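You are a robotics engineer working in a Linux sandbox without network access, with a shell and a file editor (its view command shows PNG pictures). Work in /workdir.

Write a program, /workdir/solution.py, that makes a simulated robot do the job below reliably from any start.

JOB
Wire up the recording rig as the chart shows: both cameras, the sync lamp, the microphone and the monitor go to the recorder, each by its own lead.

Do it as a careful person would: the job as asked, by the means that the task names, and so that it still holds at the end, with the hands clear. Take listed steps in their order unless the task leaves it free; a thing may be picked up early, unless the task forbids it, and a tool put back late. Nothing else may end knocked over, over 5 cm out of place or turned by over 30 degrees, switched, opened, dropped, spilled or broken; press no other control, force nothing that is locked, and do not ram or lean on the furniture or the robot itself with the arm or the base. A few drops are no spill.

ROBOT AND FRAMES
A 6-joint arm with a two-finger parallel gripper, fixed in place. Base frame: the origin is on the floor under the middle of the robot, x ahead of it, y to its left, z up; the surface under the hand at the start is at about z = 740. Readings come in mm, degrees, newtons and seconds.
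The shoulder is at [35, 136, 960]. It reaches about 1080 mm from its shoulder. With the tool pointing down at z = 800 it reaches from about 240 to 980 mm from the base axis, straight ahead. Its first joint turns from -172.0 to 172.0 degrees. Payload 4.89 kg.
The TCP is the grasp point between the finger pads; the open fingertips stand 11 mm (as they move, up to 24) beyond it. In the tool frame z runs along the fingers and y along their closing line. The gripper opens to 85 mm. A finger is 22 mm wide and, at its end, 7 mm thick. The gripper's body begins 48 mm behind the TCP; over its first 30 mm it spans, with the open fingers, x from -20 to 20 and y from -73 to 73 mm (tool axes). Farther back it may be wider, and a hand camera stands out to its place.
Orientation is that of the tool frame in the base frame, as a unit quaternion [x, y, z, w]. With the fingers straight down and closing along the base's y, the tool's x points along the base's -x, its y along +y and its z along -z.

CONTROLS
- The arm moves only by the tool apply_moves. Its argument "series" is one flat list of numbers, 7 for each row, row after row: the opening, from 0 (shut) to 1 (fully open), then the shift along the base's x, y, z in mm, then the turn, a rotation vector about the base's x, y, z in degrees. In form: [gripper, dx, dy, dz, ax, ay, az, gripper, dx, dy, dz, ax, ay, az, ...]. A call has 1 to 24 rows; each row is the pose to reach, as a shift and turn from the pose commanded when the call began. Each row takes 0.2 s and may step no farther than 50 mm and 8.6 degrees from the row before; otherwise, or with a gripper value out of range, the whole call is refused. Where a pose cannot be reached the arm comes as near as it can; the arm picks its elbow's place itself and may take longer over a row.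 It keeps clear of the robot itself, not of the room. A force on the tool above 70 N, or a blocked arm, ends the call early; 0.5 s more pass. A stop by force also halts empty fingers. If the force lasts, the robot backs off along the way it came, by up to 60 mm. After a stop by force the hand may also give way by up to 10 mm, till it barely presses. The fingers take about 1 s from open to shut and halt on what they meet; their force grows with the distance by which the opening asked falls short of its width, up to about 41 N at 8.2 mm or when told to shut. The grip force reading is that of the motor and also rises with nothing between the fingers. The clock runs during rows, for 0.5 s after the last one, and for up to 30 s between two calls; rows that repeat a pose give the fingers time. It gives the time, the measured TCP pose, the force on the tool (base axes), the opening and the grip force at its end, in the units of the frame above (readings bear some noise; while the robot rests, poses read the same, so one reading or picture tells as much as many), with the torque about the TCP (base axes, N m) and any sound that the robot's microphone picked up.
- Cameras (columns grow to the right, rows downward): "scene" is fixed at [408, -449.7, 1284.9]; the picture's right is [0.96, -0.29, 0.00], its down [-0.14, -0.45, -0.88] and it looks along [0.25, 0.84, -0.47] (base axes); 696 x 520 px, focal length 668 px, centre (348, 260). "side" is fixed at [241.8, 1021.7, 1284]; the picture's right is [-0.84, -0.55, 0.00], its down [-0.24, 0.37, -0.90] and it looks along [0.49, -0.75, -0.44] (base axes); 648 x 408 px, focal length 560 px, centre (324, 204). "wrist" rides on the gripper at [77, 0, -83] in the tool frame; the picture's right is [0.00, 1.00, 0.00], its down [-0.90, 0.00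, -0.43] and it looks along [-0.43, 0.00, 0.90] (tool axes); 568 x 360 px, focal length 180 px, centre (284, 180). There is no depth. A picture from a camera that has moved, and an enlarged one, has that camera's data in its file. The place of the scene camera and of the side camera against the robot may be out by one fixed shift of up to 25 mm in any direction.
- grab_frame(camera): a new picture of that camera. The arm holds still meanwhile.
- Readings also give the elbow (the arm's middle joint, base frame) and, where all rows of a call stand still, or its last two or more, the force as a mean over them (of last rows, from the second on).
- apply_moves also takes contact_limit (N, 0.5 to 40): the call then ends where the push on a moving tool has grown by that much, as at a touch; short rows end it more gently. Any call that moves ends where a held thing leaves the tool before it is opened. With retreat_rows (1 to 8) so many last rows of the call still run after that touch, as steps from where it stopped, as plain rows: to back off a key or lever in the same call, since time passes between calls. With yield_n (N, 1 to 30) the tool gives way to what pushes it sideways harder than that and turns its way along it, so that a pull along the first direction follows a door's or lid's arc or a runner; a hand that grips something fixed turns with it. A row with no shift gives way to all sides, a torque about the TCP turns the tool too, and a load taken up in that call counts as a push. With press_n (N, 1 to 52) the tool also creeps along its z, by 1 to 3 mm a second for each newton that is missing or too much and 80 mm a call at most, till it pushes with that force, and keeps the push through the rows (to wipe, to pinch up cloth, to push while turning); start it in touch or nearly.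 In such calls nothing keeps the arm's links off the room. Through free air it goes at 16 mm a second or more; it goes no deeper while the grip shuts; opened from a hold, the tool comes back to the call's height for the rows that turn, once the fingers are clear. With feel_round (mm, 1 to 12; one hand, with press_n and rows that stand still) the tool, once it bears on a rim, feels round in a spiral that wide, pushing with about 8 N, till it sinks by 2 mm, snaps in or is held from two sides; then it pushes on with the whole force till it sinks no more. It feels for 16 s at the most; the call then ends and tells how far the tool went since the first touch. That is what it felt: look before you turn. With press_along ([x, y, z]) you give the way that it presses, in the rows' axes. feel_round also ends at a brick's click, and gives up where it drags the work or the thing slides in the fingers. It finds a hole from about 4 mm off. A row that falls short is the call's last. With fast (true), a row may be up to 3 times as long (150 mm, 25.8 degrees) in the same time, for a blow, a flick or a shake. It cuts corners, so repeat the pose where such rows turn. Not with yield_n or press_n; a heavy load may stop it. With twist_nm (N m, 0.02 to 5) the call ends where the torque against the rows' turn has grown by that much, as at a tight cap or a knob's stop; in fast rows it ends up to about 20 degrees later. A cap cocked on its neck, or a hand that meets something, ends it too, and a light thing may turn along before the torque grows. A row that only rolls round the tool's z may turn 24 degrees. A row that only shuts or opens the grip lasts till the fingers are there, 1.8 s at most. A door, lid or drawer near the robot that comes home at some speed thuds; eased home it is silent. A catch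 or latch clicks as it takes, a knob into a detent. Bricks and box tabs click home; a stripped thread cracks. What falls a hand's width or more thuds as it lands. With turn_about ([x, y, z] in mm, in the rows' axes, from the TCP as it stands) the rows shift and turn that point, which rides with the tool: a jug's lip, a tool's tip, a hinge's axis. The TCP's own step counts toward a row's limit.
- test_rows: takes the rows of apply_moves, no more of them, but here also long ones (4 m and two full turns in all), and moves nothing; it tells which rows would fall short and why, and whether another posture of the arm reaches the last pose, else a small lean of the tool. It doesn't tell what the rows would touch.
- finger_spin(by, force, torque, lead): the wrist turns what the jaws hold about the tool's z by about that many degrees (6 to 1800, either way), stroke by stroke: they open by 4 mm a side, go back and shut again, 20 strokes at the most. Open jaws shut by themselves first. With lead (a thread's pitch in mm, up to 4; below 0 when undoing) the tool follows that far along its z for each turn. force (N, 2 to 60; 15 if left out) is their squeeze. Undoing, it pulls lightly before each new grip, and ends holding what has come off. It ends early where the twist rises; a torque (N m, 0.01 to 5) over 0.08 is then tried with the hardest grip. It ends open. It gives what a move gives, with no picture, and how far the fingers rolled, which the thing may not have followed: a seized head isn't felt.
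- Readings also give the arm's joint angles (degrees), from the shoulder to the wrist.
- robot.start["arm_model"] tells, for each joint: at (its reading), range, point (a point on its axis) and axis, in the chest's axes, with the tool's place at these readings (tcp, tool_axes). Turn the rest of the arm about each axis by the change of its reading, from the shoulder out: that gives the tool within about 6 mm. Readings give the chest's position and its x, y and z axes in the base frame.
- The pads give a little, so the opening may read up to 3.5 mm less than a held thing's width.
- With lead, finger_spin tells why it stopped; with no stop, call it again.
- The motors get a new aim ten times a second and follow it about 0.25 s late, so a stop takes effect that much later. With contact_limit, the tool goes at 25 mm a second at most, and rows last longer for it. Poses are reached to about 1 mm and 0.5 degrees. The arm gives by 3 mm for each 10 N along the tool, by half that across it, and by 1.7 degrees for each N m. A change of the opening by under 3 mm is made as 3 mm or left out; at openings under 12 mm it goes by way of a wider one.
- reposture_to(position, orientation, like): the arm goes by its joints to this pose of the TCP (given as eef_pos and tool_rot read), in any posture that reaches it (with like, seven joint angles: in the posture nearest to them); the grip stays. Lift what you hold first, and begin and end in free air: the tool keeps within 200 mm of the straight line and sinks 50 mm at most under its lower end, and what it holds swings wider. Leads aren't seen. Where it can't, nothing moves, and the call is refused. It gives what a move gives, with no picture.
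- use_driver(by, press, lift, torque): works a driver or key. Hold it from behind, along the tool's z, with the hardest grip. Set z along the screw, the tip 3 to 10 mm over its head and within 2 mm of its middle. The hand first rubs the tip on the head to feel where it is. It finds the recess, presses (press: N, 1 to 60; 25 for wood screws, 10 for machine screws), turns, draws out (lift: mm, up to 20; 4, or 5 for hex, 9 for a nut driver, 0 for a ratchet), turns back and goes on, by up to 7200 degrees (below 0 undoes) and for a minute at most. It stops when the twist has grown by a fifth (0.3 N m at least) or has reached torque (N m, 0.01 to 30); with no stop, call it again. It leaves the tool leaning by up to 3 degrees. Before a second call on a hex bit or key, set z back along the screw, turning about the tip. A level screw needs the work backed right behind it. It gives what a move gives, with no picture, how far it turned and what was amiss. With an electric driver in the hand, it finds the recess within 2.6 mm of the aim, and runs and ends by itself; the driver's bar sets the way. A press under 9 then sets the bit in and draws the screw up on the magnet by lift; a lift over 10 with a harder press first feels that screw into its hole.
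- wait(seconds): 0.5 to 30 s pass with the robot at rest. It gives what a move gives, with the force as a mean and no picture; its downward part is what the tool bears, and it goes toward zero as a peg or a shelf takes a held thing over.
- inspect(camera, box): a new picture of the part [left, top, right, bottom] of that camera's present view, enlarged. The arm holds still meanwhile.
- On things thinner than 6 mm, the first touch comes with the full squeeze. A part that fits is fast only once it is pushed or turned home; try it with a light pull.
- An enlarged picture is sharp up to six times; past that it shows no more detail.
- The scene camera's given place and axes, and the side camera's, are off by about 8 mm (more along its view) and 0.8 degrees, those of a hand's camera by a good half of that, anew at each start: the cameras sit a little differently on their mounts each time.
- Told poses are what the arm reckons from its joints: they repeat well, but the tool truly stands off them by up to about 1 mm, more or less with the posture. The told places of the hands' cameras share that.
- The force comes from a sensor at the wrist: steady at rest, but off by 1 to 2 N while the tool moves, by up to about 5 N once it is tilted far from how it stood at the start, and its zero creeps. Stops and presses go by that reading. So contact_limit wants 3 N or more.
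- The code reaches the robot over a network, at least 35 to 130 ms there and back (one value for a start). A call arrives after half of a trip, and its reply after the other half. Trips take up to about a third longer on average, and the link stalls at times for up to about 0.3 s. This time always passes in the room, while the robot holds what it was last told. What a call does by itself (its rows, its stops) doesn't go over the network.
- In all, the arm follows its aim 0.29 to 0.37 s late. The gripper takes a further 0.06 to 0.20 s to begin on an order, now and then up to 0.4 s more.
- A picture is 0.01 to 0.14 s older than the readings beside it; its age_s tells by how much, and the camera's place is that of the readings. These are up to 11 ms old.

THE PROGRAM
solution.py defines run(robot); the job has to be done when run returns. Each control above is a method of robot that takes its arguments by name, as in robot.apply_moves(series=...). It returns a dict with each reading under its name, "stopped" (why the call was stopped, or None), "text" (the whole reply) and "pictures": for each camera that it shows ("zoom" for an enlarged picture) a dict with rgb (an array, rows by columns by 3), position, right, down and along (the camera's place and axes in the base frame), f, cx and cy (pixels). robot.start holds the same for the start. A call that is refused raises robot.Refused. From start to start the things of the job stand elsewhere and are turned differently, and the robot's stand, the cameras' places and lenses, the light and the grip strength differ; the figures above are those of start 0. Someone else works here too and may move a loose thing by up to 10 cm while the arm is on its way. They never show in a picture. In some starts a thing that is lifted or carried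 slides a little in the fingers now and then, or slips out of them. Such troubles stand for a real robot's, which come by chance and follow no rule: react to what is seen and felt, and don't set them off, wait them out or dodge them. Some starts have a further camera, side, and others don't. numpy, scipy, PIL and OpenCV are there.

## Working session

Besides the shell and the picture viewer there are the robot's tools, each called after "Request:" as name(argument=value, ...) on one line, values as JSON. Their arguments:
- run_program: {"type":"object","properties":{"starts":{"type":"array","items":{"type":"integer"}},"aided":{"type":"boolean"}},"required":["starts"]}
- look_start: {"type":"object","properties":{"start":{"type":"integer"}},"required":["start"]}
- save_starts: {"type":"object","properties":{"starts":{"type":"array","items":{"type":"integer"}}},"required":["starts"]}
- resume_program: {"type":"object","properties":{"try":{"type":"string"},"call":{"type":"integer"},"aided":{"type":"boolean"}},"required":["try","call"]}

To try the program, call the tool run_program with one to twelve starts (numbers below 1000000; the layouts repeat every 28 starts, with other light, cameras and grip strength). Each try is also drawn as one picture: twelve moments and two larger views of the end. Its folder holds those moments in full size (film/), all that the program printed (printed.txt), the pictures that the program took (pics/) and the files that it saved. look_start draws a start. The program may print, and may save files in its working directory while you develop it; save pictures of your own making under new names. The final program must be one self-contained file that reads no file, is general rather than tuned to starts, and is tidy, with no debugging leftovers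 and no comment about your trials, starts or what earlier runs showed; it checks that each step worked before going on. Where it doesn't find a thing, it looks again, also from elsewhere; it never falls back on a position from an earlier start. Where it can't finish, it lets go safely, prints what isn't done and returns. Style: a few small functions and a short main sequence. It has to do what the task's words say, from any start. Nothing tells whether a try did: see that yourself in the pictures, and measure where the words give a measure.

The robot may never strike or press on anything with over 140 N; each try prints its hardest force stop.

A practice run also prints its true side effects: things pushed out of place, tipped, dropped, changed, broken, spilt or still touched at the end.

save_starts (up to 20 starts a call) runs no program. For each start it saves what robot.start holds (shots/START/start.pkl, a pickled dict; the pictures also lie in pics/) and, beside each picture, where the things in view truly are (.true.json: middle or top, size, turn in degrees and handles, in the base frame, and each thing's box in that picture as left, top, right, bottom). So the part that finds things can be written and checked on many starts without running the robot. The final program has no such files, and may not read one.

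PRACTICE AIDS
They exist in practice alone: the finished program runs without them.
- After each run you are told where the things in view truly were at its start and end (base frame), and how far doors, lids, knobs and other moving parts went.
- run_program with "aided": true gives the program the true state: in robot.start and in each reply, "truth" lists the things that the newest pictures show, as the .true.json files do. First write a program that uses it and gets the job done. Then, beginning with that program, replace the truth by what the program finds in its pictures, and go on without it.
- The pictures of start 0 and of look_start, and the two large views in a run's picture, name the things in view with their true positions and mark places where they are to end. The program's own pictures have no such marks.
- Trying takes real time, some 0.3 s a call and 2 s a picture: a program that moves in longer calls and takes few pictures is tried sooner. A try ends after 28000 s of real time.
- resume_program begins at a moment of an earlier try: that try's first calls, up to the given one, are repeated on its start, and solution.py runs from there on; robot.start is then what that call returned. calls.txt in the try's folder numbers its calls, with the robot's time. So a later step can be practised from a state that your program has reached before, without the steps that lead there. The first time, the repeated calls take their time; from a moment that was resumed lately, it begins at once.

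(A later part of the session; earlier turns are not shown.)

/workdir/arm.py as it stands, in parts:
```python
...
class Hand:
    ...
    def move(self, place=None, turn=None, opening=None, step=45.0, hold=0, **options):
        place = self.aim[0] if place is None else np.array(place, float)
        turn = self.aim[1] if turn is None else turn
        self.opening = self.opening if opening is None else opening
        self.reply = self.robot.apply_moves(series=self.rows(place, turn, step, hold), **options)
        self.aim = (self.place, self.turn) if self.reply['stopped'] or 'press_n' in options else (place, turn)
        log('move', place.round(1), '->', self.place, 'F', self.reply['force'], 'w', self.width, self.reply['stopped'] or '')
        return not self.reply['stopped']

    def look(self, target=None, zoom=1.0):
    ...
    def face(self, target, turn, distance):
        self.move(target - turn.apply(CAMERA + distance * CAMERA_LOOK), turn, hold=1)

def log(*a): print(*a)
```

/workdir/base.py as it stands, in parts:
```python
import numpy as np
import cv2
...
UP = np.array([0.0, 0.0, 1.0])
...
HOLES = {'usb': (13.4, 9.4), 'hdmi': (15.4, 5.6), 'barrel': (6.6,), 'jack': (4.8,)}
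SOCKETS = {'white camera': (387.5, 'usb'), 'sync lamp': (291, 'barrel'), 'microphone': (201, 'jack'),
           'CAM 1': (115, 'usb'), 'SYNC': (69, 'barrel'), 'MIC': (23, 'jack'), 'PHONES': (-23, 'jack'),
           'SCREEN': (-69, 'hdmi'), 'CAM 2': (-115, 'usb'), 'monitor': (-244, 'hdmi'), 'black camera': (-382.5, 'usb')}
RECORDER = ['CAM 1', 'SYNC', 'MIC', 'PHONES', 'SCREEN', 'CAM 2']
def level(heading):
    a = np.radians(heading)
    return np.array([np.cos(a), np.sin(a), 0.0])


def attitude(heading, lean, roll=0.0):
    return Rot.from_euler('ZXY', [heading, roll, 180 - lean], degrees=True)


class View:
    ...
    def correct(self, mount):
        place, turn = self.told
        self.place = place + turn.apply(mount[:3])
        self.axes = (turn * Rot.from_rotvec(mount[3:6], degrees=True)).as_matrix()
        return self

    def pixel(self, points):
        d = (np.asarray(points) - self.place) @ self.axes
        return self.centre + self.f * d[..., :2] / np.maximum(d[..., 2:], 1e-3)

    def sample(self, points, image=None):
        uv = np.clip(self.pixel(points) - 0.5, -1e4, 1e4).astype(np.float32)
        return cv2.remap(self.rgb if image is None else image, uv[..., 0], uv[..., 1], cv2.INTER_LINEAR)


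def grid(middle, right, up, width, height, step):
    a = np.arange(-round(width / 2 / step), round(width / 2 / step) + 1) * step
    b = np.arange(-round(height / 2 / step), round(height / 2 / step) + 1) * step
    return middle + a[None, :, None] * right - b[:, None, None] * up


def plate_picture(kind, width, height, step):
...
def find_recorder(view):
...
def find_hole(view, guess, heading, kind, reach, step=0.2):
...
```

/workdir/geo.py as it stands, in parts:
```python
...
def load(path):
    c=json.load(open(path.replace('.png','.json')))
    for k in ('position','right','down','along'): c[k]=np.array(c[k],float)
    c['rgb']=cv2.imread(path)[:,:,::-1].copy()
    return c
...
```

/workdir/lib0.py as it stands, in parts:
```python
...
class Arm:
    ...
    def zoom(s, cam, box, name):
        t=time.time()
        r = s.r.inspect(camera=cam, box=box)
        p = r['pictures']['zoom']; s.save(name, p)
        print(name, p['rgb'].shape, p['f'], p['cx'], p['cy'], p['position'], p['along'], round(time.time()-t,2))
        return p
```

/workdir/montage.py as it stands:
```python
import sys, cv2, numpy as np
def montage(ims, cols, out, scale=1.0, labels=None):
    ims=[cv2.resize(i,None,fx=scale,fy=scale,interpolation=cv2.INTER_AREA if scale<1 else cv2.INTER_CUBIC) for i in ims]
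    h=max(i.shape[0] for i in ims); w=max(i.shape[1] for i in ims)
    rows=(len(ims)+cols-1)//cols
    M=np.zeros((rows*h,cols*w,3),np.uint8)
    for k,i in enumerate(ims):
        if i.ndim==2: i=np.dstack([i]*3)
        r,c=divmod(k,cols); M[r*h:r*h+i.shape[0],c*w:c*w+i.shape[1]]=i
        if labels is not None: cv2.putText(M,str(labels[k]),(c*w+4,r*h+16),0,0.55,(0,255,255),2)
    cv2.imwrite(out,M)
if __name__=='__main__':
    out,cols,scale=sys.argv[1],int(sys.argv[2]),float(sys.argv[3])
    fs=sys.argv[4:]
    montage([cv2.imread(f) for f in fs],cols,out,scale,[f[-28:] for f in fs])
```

Request:
run_program(starts=[25])

```text
start 25: the program crashed; ended at 57 s after 68 calls; force stops 0; side effects: none; picture: runs/006_start25/film.png
truly, at the start (base frame, mm): blue lead middle [591.0, 184.0, 743.0]; blue plug middle [619.0, 330.0, 746.0], turned -19.0 degrees; blue plug middle [657.0, 317.0, 746.0], turned -19.0 degrees; orange lead middle [557.0, 529.0, 743.0]; orange plug middle [509.0, 389.0, 746.0], turned 169.0 degrees; orange plug middle [549.0, 384.0, 746.0], turned 168.0 degrees; red lead middle [702.0, 38.0, 743.0]; red plug middle [686.0, 186.0, 746.0], turned -2.0 degrees; red plug middle [726.0, 185.0, 746.0], turned -2.0 degrees; white lead middle [623.0, 681.0, 743.0]; white plug middle [559.0, 549.0, 746.0], turned 164.0 degrees; white plug middle [598.0, 536.0, 746.0], turned 162.0 degrees; yellow lead middle [691.0, 566.0, 743.0]; yellow plug middle [613.0, 446.0, 746.0], turned 146.0 degrees; yellow plug middle [646.0, 424.0, 746.0], turned 146.0 degrees
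truly, at the end (base frame, mm): blue lead middle [591.0, 184.0, 743.0]; blue plug middle [619.0, 330.0, 746.0], turned -19.0 degrees; blue plug middle [657.0, 317.0, 746.0], turned -19.0 degrees; orange lead middle [557.0, 529.0, 743.0]; orange plug middle [509.0, 389.0, 746.0], turned 169.0 degrees; orange plug middle [549.0, 384.0, 746.0], turned 168.0 degrees; red lead middle [702.0, 38.0, 743.0]; red plug middle [686.0, 186.0, 746.0], turned -2.0 degrees; red plug middle [726.0, 185.0, 746.0], turned -2.0 degrees; white lead middle [623.0, 681.0, 743.0]; white plug middle [559.0, 549.0, 746.0], turned 164.0 degrees; white plug middle [598.0, 536.0, 746.0], turned 162.0 degrees; yellow lead middle [691.0, 566.0, 743.0]; yellow plug middle [613.0, 446.0, 746.0], turned 146.0 degrees; yellow plug middle [646.0, 424.0, 746.0], turned 146.0 degrees
3 
move [699.8 347.2 882.7] -> [699.3 347.2 882.7] F [1.1, -1.1, -0.1] w 85.3 
move [660.3 374.9 857.3] -> [659.7 374.7 857. ] F [1.4, -1.6, -0.4] w 85.3 
move [720.5 375.4 893.7] -> [720.4 375.2 893.5] F [0.1, -0.4, -0.5] w 85.3 
move [692.3 340.  876.5] -> [692.6 340.  876.3] F [0.9, -1.4, -0.8] w 85.3 
move [691.7 410.2 876.5] -> [691.4 409.9 876.7] F [0.4, -1.3, 0.8] w 85.3 
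move [628.1  75.6 840. ] -> [627.8  75.6 840.4] F [-0.1, 0.4, -0.1] w 85.3 
move [508.1  75.6 840. ] -> [507.7  75.5 840.1] F [0.5, 0.0, 0.2] w 85.3 
move [508.1  75.6 840. ] -> [507.8  75.5 840. ] F [0.5, 0.1, -0.2] w 85.3 
move [508.1  75.6 840. ] -> [507.8  75.5 840.1] F [0.4, 0.2, -0.1] w 50.5 
move [508.1  75.6 840. ] -> [507.8  75.5 840.1] F [0.6, 0.2, -0.1] w 20.5 
move [508.1  75.6 840. ] -> [507.8  75.5 840.1] F [0.4, 0.1, 0.0] w 0.0 
move [508.1  75.6 840. ] -> [507.8  75.5 840.1] F [0.4, 0.2, -0.2] w 84.8 
move [ 548.1   75.6 1040. ] -> [ 547.4   75.7 1040.2] F [0.3, -0.6, -0.3] w 84.8 
move [ 786.1   -6.1 1052.2] -> [ 785.5   -6.2 1052.3] F [-1.2, 0.0, 0.0] w 84.8 
move [ 636.2   -7.4 1052.2] -> [ 635.5   -7.8 1051.8] F [-0.7, -0.4, -0.3] w 84.8 
move [ 784.9  131.9 1052.2] -> [ 785.   131.8 1052. ] F [-0.6, -0.2, 0.0] w 84.8 
move [ 635.   130.6 1052.2] -> [ 634.8  130.1 1051.8] F [-0.3, 0.1, -0.3] w 84.8 
move [ 781.1  576.9 1052.2] -> [ 711.8  368.6 1051.3] F [-0.6, 0.0, 0.1] w 84.8 
move [ 631.1  575.6 1052.2] -> [ 561.6  367.4 1051.4] F [-0.5, 0.4, 0.0] w 84.8 
move [ 779.4  762.9 1052.2] -> [ 650.2  479.3 1051.4] F [-0.6, -0.2, -0.3] w 84.8 
move [ 629.4  761.6 1052.2] -> [ 499.9  477.7 1051.6] F [-0.4, -0.2, -0.3] w 84.8 
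move [ 548.1  375.6 1040. ] -> [ 418.7   91.7 1038.4] F [0.5, -0.5, 0.0] w 84.8 
move [548.1 375.6 840. ] -> [418.9  92.1 838.9] F [0.2, -0.2, 0.5] w 24.8 
Traceback (most recent call last):
  File "solution.py", line 164, in run
    robot.inspect(camera=cam, box=[u - W / 6, w - H / 5, u + W / 6, w + H / 5])
    ~~~~~~~~~~~~~^^^^^^^^^^^^^^^^^^^^^^^^^^^^^^^^^^^^^^^^^^^^^^^^^^^^^^^^^^^^^^
Refused: 709.4035337077428 is not a number from 0 to 696
```

```bash
cd /workdir; P=runs/006_start25/pics; F=($P/*zoom.png); echo ${#F[@]}; python3 montage.py v/a.png 3 1.1 ${F[1]} ${F[2]} ${F[4]} ${F[8]} ${F[9]} ${F[10]} ${F[12]} ${F[13]} ${F[14]} ${F[15]} ${F[17]} ${F[18]}; head -3 runs/006_start25/printed.txt
```

```text
20
move [ 450.  330. 1020.] -> [ 449.8  330.  1020.4] F [0.2, -1.4, 0.3] w 85.3 
0.900879442691803 [748.10937589 375.62388303 780.        ] 0.5
move [613.6 374.5 959.8] -> [613.8 374.  959.2] F [0.2, -0.5, -0.1] w 85.3 
```

View /workdir/v/a.png

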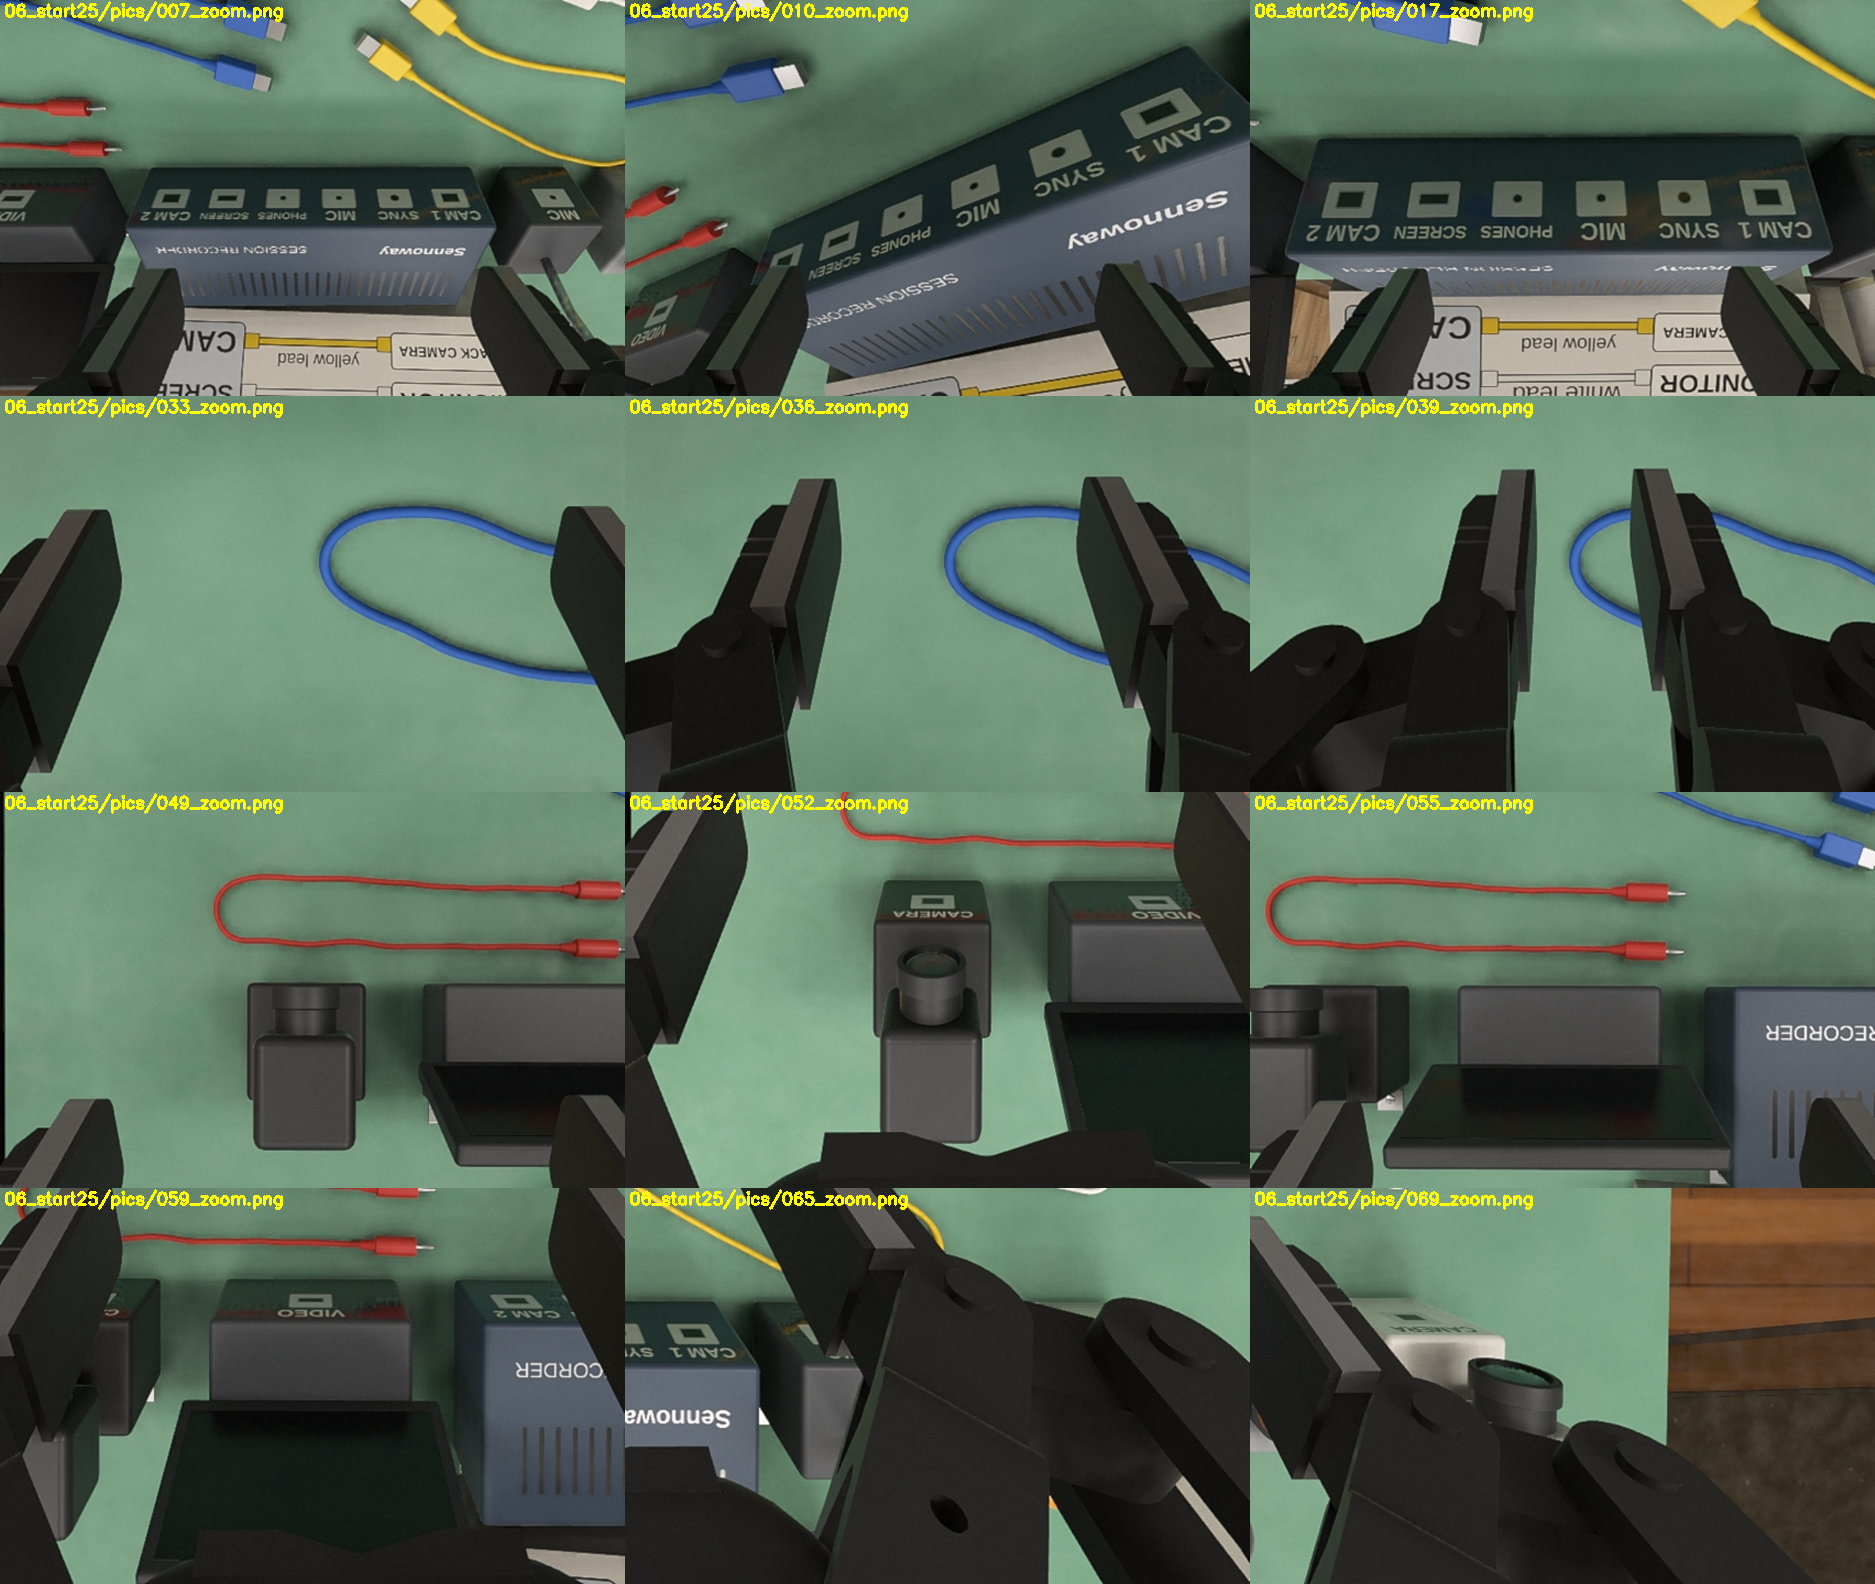

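```bash
cd /workdir; cat > ba.py <<'E'
from base import *
import geo,glob,sys
def ba(views,mid,head,free_scale=False,fixz=None,verbose=True):
    x=np.r_[np.zeros(6),mid,head,1.0]
    for reach in (7,2,2):
        obs=[]
        for v in views:
            v.correct(x[:6])
            for n in RECORDER:
                g=x[6:9]+level(x[9]+90)*SOCKETS[n][0]*x[10]
                uv=find_hole(v,g,x[9],SOCKETS[n][1],reach)
                if uv is not None: obs.append((v,SOCKETS[n][0],uv))
        def res(x):
            for v in views: v.correct(x[:6])
            r=[v.pixel(x[6:9]+level(x[9]+90)*l*x[10])-uv for v,l,uv in obs]
            return np.r_[np.ravel(r),x[:3]/30,(x[10]-1)*(1 if free_scale else 1e4),0 if fixz is None else (x[8]-fixz)*30]
        s=least_squares(res,x,loss='soft_l1'); x=s.x
    J=s.jac; sd=np.sqrt(np.diag(np.linalg.inv(J.T@J)))*np.std(s.fun)
    if verbose: print(len(obs),'rms',np.std(s.fun).round(3),'x',x.round(3),'sd',sd.round(2))
    return x,obs,s
if __name__=='__main__':
    np.set_printoptions(suppress=True,linewidth=200)
    fs=sorted(glob.glob('runs/006_start25/pics/*zoom.png'))
    views=[View(geo.load(f)) for f in fs[1:8]]
    mid=np.array([748.1,375.6,780])
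    x,obs,s=ba(views,mid,0.5,True)
    x,obs,s=ba(views,mid,0.5)
    print(s.fun[:2*len(obs)].reshape(-1,12).round(2) if len(obs)%6==0 else s.fun.round(2))
    x,obs,s=ba(views,mid,0.5,fixz=780)
E
python3 ba.py
```

```text
41 rms 0.285 x [ -3.74    1.26    2.328  -0.023  -0.208   0.36  748.673 369.602 781.429  -0.126   1.002] sd [0.23 0.24 0.91 0.05 0.05 0.07 0.09 0.12 0.13 0.09 0.  ]
41 rms 0.286 x [ -3.732   1.257   2.827  -0.022  -0.207   0.36  748.669 369.617 781.425  -0.126   1.   ] sd [0.23 0.24 0.11 0.05 0.05 0.07 0.09 0.12 0.13 0.09 0.  ]
[ 0.03  0.02  0.04  0.02  0.04  0.08  0.04  0.11  0.03  0.04  0.03  0.05  0.26  0.54  0.16  0.53  0.08  0.58  0.09  0.52 -0.02  0.51  0.18 -0.17 -0.07 -0.35 -0.01 -0.25 -0.04 -0.21 -0.07 -0.18 -0.1
 -0.11  0.27 -0.05  0.18 -0.01  0.12  0.08  0.11  0.09  0.    0.12 -0.05  0.19 -0.64 -0.23 -0.6  -0.17 -0.46 -0.17 -0.35 -0.13 -0.34 -0.   -0.28 -0.   -0.19 -0.67 -0.15 -0.64 -0.05 -0.59  0.03 -0.56
  0.16 -0.64  0.39 -0.64  0.22  0.41  0.17  0.34  0.18  0.4   0.18  0.38  0.09  0.33  0.01  0.29 -0.12  0.04  0.09  0.    0.  ]
41 rms 0.452 x [ -3.781   0.021   3.599  -0.061  -0.196   0.388 748.521 369.634 780.007  -0.157   1.   ] sd [0.38 0.33 0.15 0.08 0.08 0.12 0.15 0.19 0.02 0.16 0.  ]
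```

```bash
cd /workdir; python3 - <<'E'
import re
s=open('arm.py').read()
s=s.replace("""        self.aim = (self.place, self.turn) if self.reply['stopped'] or 'press_n' in options else (place, turn)
""","""        short = np.linalg.norm(self.place - place) > 6
        self.aim = (self.place, self.turn) if self.reply['stopped'] or 'press_n' in options or short else (place, turn)
        if short or options: log(' | '.join(l for l in self.reply['text'].split('\\n') if l.split(':')[0] not in ('t', 'eef_pos', 'tool_rot', 'force', 'grip_width', 'joint angles', 'elbow', 'chest position', 'chest axes', 'truth') and 'joints allow' not in l))
""")
open('arm.py','w').write(s)
E
cat > calib.py <<'E'


def calibrate(hand, middle, heading):
    views = []
    for swing, lean, roll, distance in [(0, 20, 0, 330), (-30, 20, 0, 220), (0, 20, 20, 220), (0, 5, 0, 220),
                                        (0, 20, -20, 220), (30, 20, 0, 220), (0, 40, 0, 220)]:
        hand.face(middle, attitude(heading + swing, lean, roll), distance)
        views.append(hand.look(middle, 2))
    def socket(x, name):
        return x[6:9] + level(x[9] + 90) * SOCKETS[name][0]
    def misfit(x):
        return np.r_[np.ravel([v.correct(x).pixel(socket(x, n)) - uv for v, n, uv in seen]), x[:3] / 30]
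    x = np.r_[np.zeros(6), middle, heading]
    for reach in (9, 2, 2):
        seen = [(v, n, find_hole(v.correct(x), socket(x, n), x[9], SOCKETS[n][1], reach)) for v in views for n in RECORDER]
        seen = [s for s in seen if s[2] is not None]
        x = least_squares(misfit, x, loss='soft_l1').x
    log('calib', len(seen), x.round(2), misfit(x).std())
    hand.mount = x[:6]
    return x[6:9], x[9]
E
cat base.py arm.py calib.py > solution.py; cat >> solution.py <<'E'

import pickle
def shot(robot, cam, P, k):
    c = View(robot.grab_frame(camera=cam)['pictures'][cam]); size = np.array(c.rgb.shape[1::-1]); half = size / k / 2
    m = np.clip(c.pixel(P), half, size - half)
    return View(robot.inspect(camera=cam, box=[float(v) for v in (*(m - half), *(m + half))])['pictures']['zoom'])
def run(robot):
    h = Hand(robot); D = {}
    T = [t for t in robot.start['truth'] if 'plug' in t['name']]
    h.move([450, 330, 1020], attitude(0, 25), hold=1)
    score, mid, head = find_recorder(h.look(np.array([720, 330, 780]), 2))
    mid, head = calibrate(h, mid, head)
    D['rig'] = mid, head, h.mount
    for c in ('blue', 'orange', 'red', 'white'):
        t = min([t for t in T if c in t['name']], key=lambda t: t['centre'][0]); P = np.array(t['centre'])
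        h.move(P + [-40, 0, 150], attitude(0, 0))
        h.face(P, attitude(0, -25.5), 170)
        D[c] = vars(h.look(P, 6)), t
    h.move(mid + [-200, 0, 160], attitude(0, 0), opening=25)
    for k, hd in enumerate((-30, 60)):
        h.move(mid + [-200, 0, 60], attitude(hd, 0), hold=1)
        D['hand%d' % k] = vars(shot(robot, 'side', h.place + [0, 0, 80], 1.5)), vars(shot(robot, 'scene', h.place + [0, 0, 80], 2)), h.place, h.reply['tool_rot']
    h.move(mid + [-200, 0, 60], attitude(0, 20))
    h.move(mid + [-200, 250, 60])
    for n in ('white camera', 'CAM 1', 'SYNC', 'MIC', 'SCREEN'):
        P = mid + level(head + 90) * SOCKETS[n][0]
        h.face(P, attitude(head, 30), 170)
        D[n] = vars(h.look(P, 6)), P
    pickle.dump(D, open('D.pkl', 'wb'))
E
```

```text
(no output)
```

Request:
run_program(starts=[25], aided=true)

```text
start 25: the program ran to its end; ended at 58 s after 68 calls; force stops 0; side effects: none; picture: runs/007_start25/film.png
truly, at the start (base frame, mm): blue lead middle [591.0, 184.0, 743.0]; blue plug middle [619.0, 330.0, 746.0], turned -19.0 degrees; blue plug middle [657.0, 317.0, 746.0], turned -19.0 degrees; orange lead middle [557.0, 529.0, 743.0]; orange plug middle [509.0, 389.0, 746.0], turned 169.0 degrees; orange plug middle [549.0, 384.0, 746.0], turned 168.0 degrees; red lead middle [702.0, 38.0, 743.0]; red plug middle [686.0, 186.0, 746.0], turned -2.0 degrees; red plug middle [726.0, 185.0, 746.0], turned -2.0 degrees; white lead middle [623.0, 681.0, 743.0]; white plug middle [559.0, 549.0, 746.0], turned 164.0 degrees; white plug middle [598.0, 536.0, 746.0], turned 162.0 degrees; yellow lead middle [691.0, 566.0, 743.0]; yellow plug middle [613.0, 446.0, 746.0], turned 146.0 degrees; yellow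 plug middle [646.0, 424.0, 746.0], turned 146.0 degrees
truly, at the end (base frame, mm): blue lead middle [591.0, 184.0, 743.0]; blue plug middle [619.0, 330.0, 746.0], turned -19.0 degrees; blue plug middle [657.0, 317.0, 746.0], turned -19.0 degrees; orange lead middle [557.0, 529.0, 743.0]; orange plug middle [509.0, 389.0, 746.0], turned 169.0 degrees; orange plug middle [549.0, 384.0, 746.0], turned 168.0 degrees; red lead middle [702.0, 38.0, 743.0]; red plug middle [686.0, 186.0, 746.0], turned -2.0 degrees; red plug middle [726.0, 185.0, 746.0], turned -2.0 degrees; white lead middle [623.0, 681.0, 743.0]; white plug middle [559.0, 549.0, 746.0], turned 164.0 degrees; white plug middle [598.0, 536.0, 746.0], turned 162.0 degrees; yellow lead middle [691.0, 566.0, 743.0]; yellow plug middle [613.0, 446.0, 746.0], turned 146.0 degrees; yellow plug middle [646.0, 424.0, 746.0], turned 146.0 degrees; wiring chart middle [994.0, 380.0, 903.0], turned -94.0 degrees
move [ 450.  330. 1020.] -> [ 449.8  330.2 1019.8] F [0.7, -1.8, 0.2] w 85.3 
move [613.5 373.2 959.8] -> [613.4 372.6 959.3] F [0.0, -1.0, -0.3] w 85.3 
move [699.2 401.9 882.7] -> [698.9 402.  882.2] F [0.4, -0.7, 0.7] w 85.3 
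move [692.2 338.7 876.5] -> [691.9 338.7 876.6] F [1.1, -1.1, -1.2] w 85.3 
move [720.4 374.1 893.7] -> [720.  374.1 892.8] F [0.1, -0.7, -0.2] w 85.3 
move [691.6 408.9 876.5] -> [691.2 409.3 876.8] F [0.6, -1.2, 0.8] w 85.3 
move [699.7 345.9 882.7] -> [699.4 346.2 882.4] F [0.8, -0.6, -0.1] w 85.3 
move [660.2 373.6 857.3] -> [660.3 373.3 857.5] F [1.0, -2.0, -0.2] w 85.3 
calib 41 [-3.7000e+00  1.2300e+00  2.9000e+00  2.0000e-02 -2.3000e-01  4.4000e-01
  7.4857e+02  3.6960e+02  7.8125e+02 -2.3000e-01] 0.34945661805435696
move [579. 330. 896.] -> [578.7 329.8 896. ] F [0.2, -0.1, 0.0] w 85.3 
move [652.9 330.  808. ] -> [652.8 329.6 807.6] F [-1.2, 0.2, 0.0] w 85.3 
move [469. 389. 896.] -> [469.  389.2 895.7] F [0.9, -0.7, -0.5] w 85.3 
move [542.9 389.  808. ] -> [543.  388.8 808. ] F [-0.8, 0.0, 0.3] w 85.3 
move [646. 186. 896.] -> [646.1 185.4 896.1] F [-0.3, -0.4, 0.4] w 85.3 
move [719.9 186.  808. ] -> [718.7 186.5 808.6] F [-7.0, -0.4, 2.5] w 85.3 
move [519. 549. 896.] -> [518.9 549.3 895.8] F [0.3, -0.3, 0.4] w 85.3 
move [592.9 549.  808. ] -> [592.7 548.6 808.3] F [-1.2, 0.4, 0.5] w 85.3 
move [548.6 369.6 941.3] -> [548.4 369.4 940.5] F [0.3, 0.1, 0.1] w 24.8 
move [548.6 369.6 841.3] -> [548.9 369.5 841.3] F [0.5, -0.3, 0.2] w 24.8 
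move [548.6 369.6 841.3] -> [548.8 369.4 841.4] F [0.4, -0.2, 0.3] w 24.8 
move [548.6 369.6 841.3] -> [548.2 369.3 841.5] F [1.0, -1.2, 0.1] w 24.8 
move [548.6 619.6 841.3] -> [548.8 619.8 841. ] F [1.2, -1.5, -0.3] w 24.8 
torque: [0.26, 0.08, 0.15] | grasp_force: 0.0 | out of reach, approached as far as the arm can: row 5 (row 5: joint 3 at its end (1 is at the shoulder); short by 12.0 mm and 0.0 degrees)
move [718.3 757.2 844.3] -> [709.1 749.4 843.2] F [0.4, -2.2, 0.1] w 24.8 
move [717.2 484.7 844.3] -> [717.2 484.6 845.2] F [0.6, -1.1, 0.0] w 24.8 
move [717.  438.7 844.3] -> [716.9 439.1 845. ] F [1.0, -1.4, 0.0] w 24.8 
move [716.8 392.7 844.3] -> [716.8 392.5 844.9] F [0.9, -0.9, -0.3] w 24.8 
move [716.4 300.7 844.3] -> [716.1 300.4 844.9] F [0.9, -1.2, -0.4] w 24.8
```

```bash
cd /workdir; cat > rigs.py <<'E'
from base import *
import geo,pickle
out={}
model = np.hstack([plate_picture(SOCKETS[n][1], 46, 32, 2)[:,:23] for n in RECORDER])
for s in range(28):
    best=(-1,)
    for cam in ('scene','side','wrist'):
        v=View(geo.load(f'shots/{s}/pics/000_{cam}.png'))
        if v.place[0]<-200: continue
        grey=np.log(v.rgb.mean(2).astype(np.float32)+20)
        for hd in (-3,0,3):
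            for x in np.arange(590,850,4):
                mid=np.array([x,330,780.])
                fit=cv2.matchTemplate(v.sample(grid(mid,level(hd-90),UP,700,32,2),grey),model,cv2.TM_CCOEFF_NORMED)[0]
                k=fit.argmax()
                if fit[k]>best[0]: best=(fit[k],mid+level(hd-90)*(2*k+model.shape[1]-350),hd,cam)
    out[s]=best
pickle.dump(out,open('rigs.pkl','wb'))
E
python3 rigs.py; cat > reach.py <<'E'
from base import *
import pickle
def slack(tcp,turn):
    z=turn.apply([0,0,1.]); W=tcp-242*z-[60,0,960]
    r=np.hypot(*W[:2]); q=np.arctan2(W[1],W[0])-np.arcsin(134/r)
    ax=np.array([-np.sin(q),np.cos(q),0]); d=np.cross(z,ax); d/=np.linalg.norm(d)
    return 817-np.linalg.norm(W-134*ax-100*d)
if __name__=='__main__':
    print(slack(np.array([709.1,749.4,843.2]),attitude(0,30)))
    R=pickle.load(open('rigs.pkl','rb'))
    for s,(sc,mid,hd,cam) in R.items():
        S=mid+[0,387.5,0]
        row=[]
        for L in (15,25,35,45,55,65,75):
            t=attitude(0,L); row.append(round(slack(S-[14,0,0]-t.apply([0,0,20]),t)))
        print(s,round(float(sc),2),cam,mid[:2].round(),row)
E
python3 reach.py
python3 - <<'E'
from base import *
import pickle, geo
from montage import montage
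np.set_printoptions(suppress=True)
D=pickle.load(open('runs/007_start25/D.pkl','rb'))
def V(d):
    v=View.__new__(View); v.__dict__.update(d); return v
ims=[]
def ruled(im,step,d=5):
    im=im.copy(); H,W=im.shape[:2]
    for a in np.arange(-100,100,d):
        j=int(round(W//2+a/step)); i=int(round(H//2+a/step))
        if 0<=j<W: im[::4,j]=(255,0,255) if a else (0,255,255)
        if 0<=i<H: im[i,::4]=(255,0,255) if a else (0,255,255)
    return im[:,:,::-1]
for c in ('blue','orange','red','white'):
    v=V(D[c][0]); t=D[c][1]; P=np.array(t['centre']); P[2]=746.5 if c in('orange','red') else 751
    ims.append(ruled(v.sample(grid(P,level(t['yaw']+90),level(t['yaw']+180),64,30,0.1)),0.1))
for n in ('white camera','CAM 1','SYNC','MIC','SCREEN'):
    v=V(D[n][0]); ims.append(ruled(v.sample(grid(D[n][1],level(-90),UP,40,30,0.1)),0.1))
montage(ims,3,'v/a.png')
ims=[]
for k in (0,1):
    a,b,p,q=D['hand%d'%k]; R=Rot.from_quat(q)
    v=V(b if True else a)
    for v in (V(a),V(b)):
        ex=R.apply([1,0,0]); ey=R.apply([0,1,0]); d=p-v.place
        e=ex if abs(ex@d)<abs(ey@d) else ey
        im=ruled(v.sample(grid(p+[0,0,80],e,UP,240,240,0.5)),0.5,20).copy(); cv2.putText(im,('x' if e is ex else 'y')+' %.0f'%np.degrees(np.arcsin(e@d/np.linalg.norm(d))),(5,470),0,0.7,(0,0,255),2); ims.append(im)
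montage(ims,4,'v/b.png')
E
```

```text
1.0652510316680264
0 0.87 scene [786. 336.] [-46, -20, 0, 12, 15, 5, -17]
1 0.81 wrist [650. 320.] [53, 76, 93, 103, 104, 92, 66]
2 0.85 side [710. 386.] [-37, -13, 5, 15, 16, 6, -19]
3 0.78 wrist [746. 332.] [-17, 9, 28, 40, 41, 31, 8]
4 0.89 scene [662. 370.] [4, 27, 44, 54, 55, 43, 18]
5 0.79 wrist [698. 326.] [19, 43, 61, 72, 73, 62, 38]
6 0.86 wrist [702. 376.] [-24, -1, 17, 28, 29, 18, -6]
7 0.6 wrist [658. 426.] [-40, -19, -3, 7, 7, -4, -29]
8 0.81 side [802. 260.] [-2, 26, 47, 61, 63, 54, 33]
9 0.79 side [658. 418.] [-34, -12, 4, 14, 14, 3, -22]
10 0.83 wrist [702. 420.] [-60, -37, -20, -10, -9, -19, -44]
11 0.72 scene [638. 432.] [-35, -14, 2, 11, 11, 0, -26]
12 0.9 scene [762. 330.] [-26, 0, 20, 32, 34, 24, 1]
13 0.71 scene [650. 376.] [6, 28, 45, 55, 55, 44, 18]
14 0.87 wrist [702. 370.] [-19, 4, 22, 33, 34, 23, -1]
15 0.79 scene [670. 356.] [11, 34, 52, 62, 63, 51, 26]
16 0.78 side [670. 502.] [-112, -91, -76, -67, -66, -76, -101]
17 0.8 wrist [750. 368.] [-47, -22, -3, 8, 10, 0, -24]
18 0.8 wrist [702. 424.] [-63, -41, -23, -13, -12, -23, -47]
19 0.85 wrist [694. 324.] [23, 47, 65, 76, 77, 66, 41]
20 0.83 side [658. 382.] [-3, 19, 36, 45, 46, 35, 9]
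21 0.89 scene [754. 336.] [-25, 1, 20, 32, 34, 23, 0]
22 0.85 scene [826. 302.] [-49, -21, 0, 13, 16, 7, -14]
23 0.86 side [818. 282.] [-29, -1, 20, 33, 36, 27, 6]
24 0.7 side [674. 220.] [116, 142, 162, 173, 174, 162, 137]
25 0.81 scene [750. 342.] [-27, -2, 18, 29, 31, 21, -2]
26 0.65 wrist [650. 426.] [-36, -15, 1, 11, 11, 0, -25]
27 0.84 wrist [666. 316.] [46, 70, 88, 98, 99, 87, 62]
```

View /workdir/v/a.png

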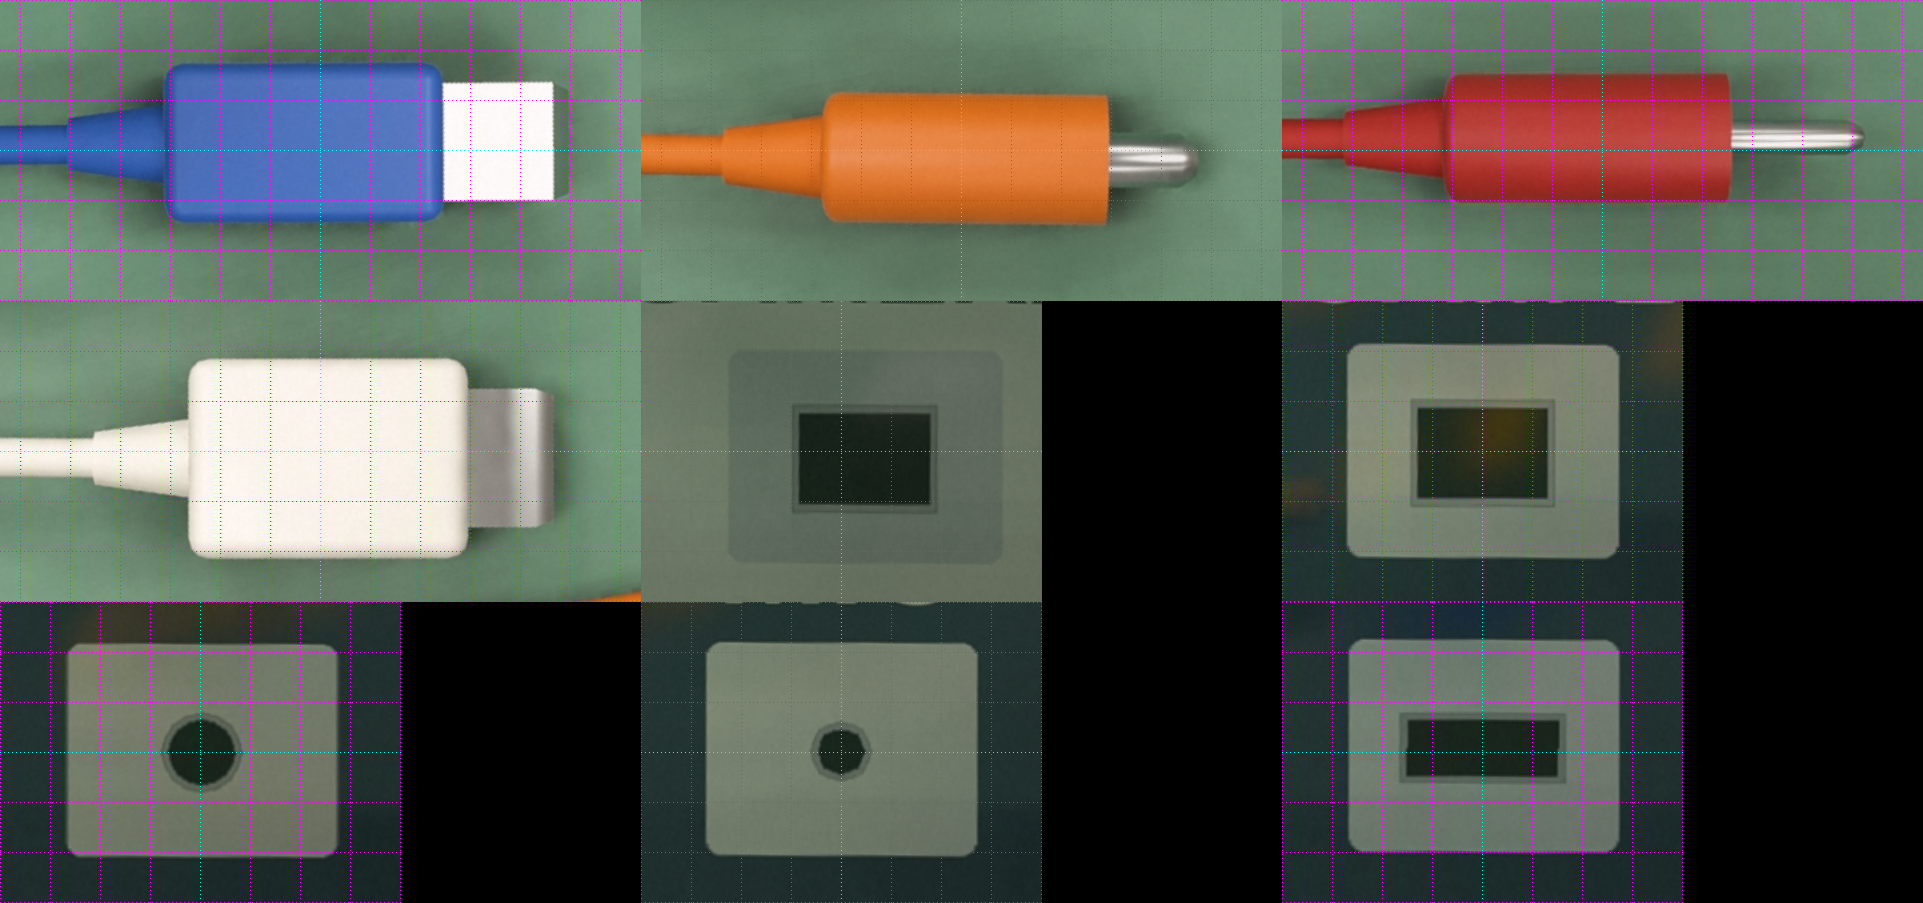

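View /workdir/v/b.png

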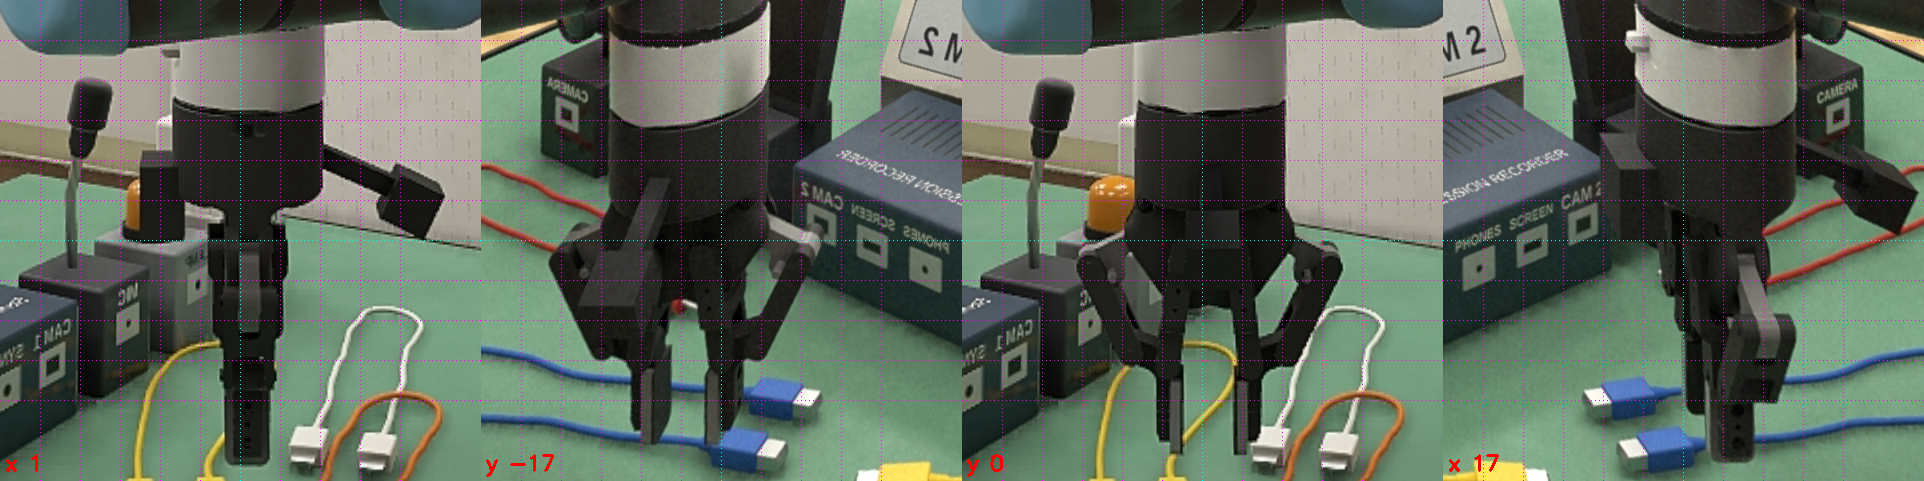

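```bash
cd /workdir
sed -i "s/^PLATE = .*/PLATE = (27.2, 21.2)/; s/^HOLES = .*/HOLES = {'usb': (13.6, 9.6), 'hdmi': (15.6, 6.1), 'barrel': (7.1,), 'jack': (5.1,)}/; s/(387.5, 'usb')/(385.5, 'usb')/" base.py
cat > rigs.py <<'E'
from base import *
import geo,pickle
from reach import slack
out={}
lat=np.arange(320,-410,-2.); model=np.zeros((17,len(lat)),np.float32); mask=model.copy()
for n,(l,k) in SOCKETS.items():
    if n=='white camera': continue
    j=int(round((320-l)/2)); model[:,j-11:j+12]=plate_picture(k,44,32,2); mask[:,j-11:j+12]=1
for s in range(28):
    res=[]
    for cam in ('wrist','scene','side'):
        best=(-1,np.zeros(3),0)
        v=View(geo.load(f'shots/{s}/pics/000_{cam}.png'))
        if v.place[0]<-200: continue
        grey=np.log(v.rgb.mean(2).astype(np.float32)+20); grey-=cv2.GaussianBlur(grey,(0,0),6)
        for hd in (-3,-1.5,0,1.5,3):
            for x in np.arange(590,850,4):
                mid=np.array([x,300,780.])
                fit=np.nan_to_num(cv2.matchTemplate(v.sample(grid(mid,level(hd-90),UP,1100,32,2),grey),model,cv2.TM_CCOEFF_NORMED,mask=mask)[0],posinf=0)
                k=fit.argmax()
                if fit[k]>best[0]: best=(fit[k],mid+level(hd-90)*(2*k+320-550),hd)
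        res.append((cam,*best))
    out[s]=res
    t=attitude(0,48)
    print(s,[(c,round(float(a),2),m[:2].round().tolist(),round(slack(m+[-14,385.5,0]-t.apply([0,0,20]),t))) for c,a,m,h in res if a>0.45])
E
python3 rigs.py | grep -E "^(0|2|7|9|10|11|16|17|18|22|26) "
```

```text
0 [('wrist', 0.61, [797.0, 320.0], 21), ('scene', 0.7, [786.0, 334.0], 17), ('side', 0.65, [806.0, 310.0], 23)]
2 [('wrist', 0.5, [698.0, 378.0], 31), ('scene', 0.66, [706.0, 368.0], 36), ('side', 0.68, [710.0, 384.0], 20)]
7 [('wrist', 0.46, [658.0, 426.0], 10), ('scene', 0.57, [649.0, 422.0], 17)]
9 [('wrist', 0.51, [641.0, 412.0], 30), ('scene', 0.46, [668.0, 394.0], 33), ('side', 0.71, [658.0, 416.0], 19)]
10 [('wrist', 0.67, [702.0, 418.0], -5), ('scene', 0.6, [682.0, 404.0], 17), ('side', 0.55, [710.0, 462.0], -47)]
11 [('wrist', 0.56, [646.0, 428.0], 14), ('scene', 0.47, [638.0, 430.0], 15), ('side', 0.63, [650.0, 414.0], 24)]
16 [('wrist', 0.46, [650.0, 476.0], -31), ('side', 0.58, [670.0, 502.0], -63)]
17 [('wrist', 0.75, [750.0, 368.0], 11), ('scene', 0.6, [756.0, 384.0], -5), ('side', 0.68, [742.0, 364.0], 19)]
18 [('wrist', 0.64, [702.0, 422.0], -8), ('scene', 0.59, [693.0, 420.0], -2), ('side', 0.53, [706.0, 454.0], -38)]
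22 [('wrist', 0.59, [798.0, 322.0], 19), ('scene', 0.65, [826.0, 302.0], 17), ('side', 0.72, [814.0, 314.0], 15)]
26 [('wrist', 0.54, [650.0, 424.0], 15), ('scene', 0.47, [679.0, 346.0], 69), ('side', 0.5, [686.0, 480.0], -51)]
```

```bash
cd /workdir; sed -i 's/^import numpy as np$/import numpy as np\nnp.set_printoptions(suppress=True, linewidth=200)/' base.py
cat > dev.py <<'E'


import pickle
def shot(robot, cam, P, k):
    c = View(robot.grab_frame(camera=cam)['pictures'][cam]); size = np.array(c.rgb.shape[1::-1]); half = size / k / 2
    m = np.clip(c.pixel(P), half, size - half)
    return View(robot.inspect(camera=cam, box=[float(v) for v in (*(m - half), *(m + half))])['pictures']['zoom'])
SH = {'blue': 12.5, 'yellow': 12.5, 'orange': 14, 'red': 12, 'white': 14.5}
NOSE = {'blue': 13, 'yellow': 13, 'orange': 10, 'red': 14, 'white': 9}
def hold(lean):
    s, c = np.sin(np.radians(lean)), np.cos(np.radians(lean))
    return 8 * c + 21.3 * s + 3 + 3, 21.3 * c + 8 * s + 3 + 1 - 6.5
def pick(h, t, lean):
    c = t['name'].split()[0]; hd = t['yaw'] + 90; hd = (hd + 150) % 360 - 150
    S = np.array(t['centre']) + level(hd) * SH[c]; S[2] = 746.5
    a, b = hold(lean); P = S - level(hd) * a + UP * b
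    h.move([*h.place[:2], 880]); h.move(P + [0, 0, 100], attitude(hd / 2, lean), opening=30)
    h.move(P + [0, 0, 15], attitude(hd, lean), hold=1)
    h.move(P, contact_limit=5, hold=1)
    h.move(opening=0, hold=2)
    h.look(S, 4)
    rel = h.turn.inv().apply(S - h.place)
    h.move(P + [0, 0, 60]); h.look(S + [0, 0, 60], 4)
    return rel
E
cat base.py arm.py calib.py dev.py > solution.py; cat >> solution.py <<'E'
def run(robot):
    h = Hand(robot)
    T = [t for t in robot.start['truth'] if 'plug' in t['name']]
    h.move([450, 330, 1020], attitude(0, 25), hold=1)
    score, mid, head = find_recorder(h.look(np.array([720, 330, 780]), 2))
    mid, head = calibrate(h, mid, head)
    mid[2] = 780
    for c, n in (('blue', 'CAM 1'), ('orange', 'SYNC')):
        t = min([t for t in T if c in t['name']], key=lambda t: t['centre'][0])
        h.move(mid + [-150, 0, 100])
        rel = pick(h, t, 30)
        turn = attitude(head, 30); S = mid + level(head + 90) * SOCKETS[n][0]
        P = S - turn.apply(rel)
        h.move(P - level(head) * 60 + [0, 0, 30], turn); h.move(P - level(head) * (NOSE[c] + 15), hold=1)
        h.look(S, 4); shot(robot, 'side', S, 6); shot(robot, 'scene', S, 6)
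        for d in np.arange(-NOSE[c] - 2, 9, 2):
            h.move(P + level(head) * d, hold=1); print('   depth', d, (h.place - P).round(1), h.force, [l for l in h.reply['text'].split('\n') if 'sound' in l or 'hear' in l])
        h.look(S, 4); shot(robot, 'side', S, 6); shot(robot, 'scene', S, 6)
        for d in (0, -1, -2):
            h.move(P + level(head) * d, hold=1); print('   depth', d, (h.place - P).round(1), h.force)
        h.move(P, hold=1)
        h.move(opening=28, hold=2); h.move(P + [-20, 0, 40])
        h.look(S, 4); shot(robot, 'side', S, 2)
E
```

```text
(no output)
```

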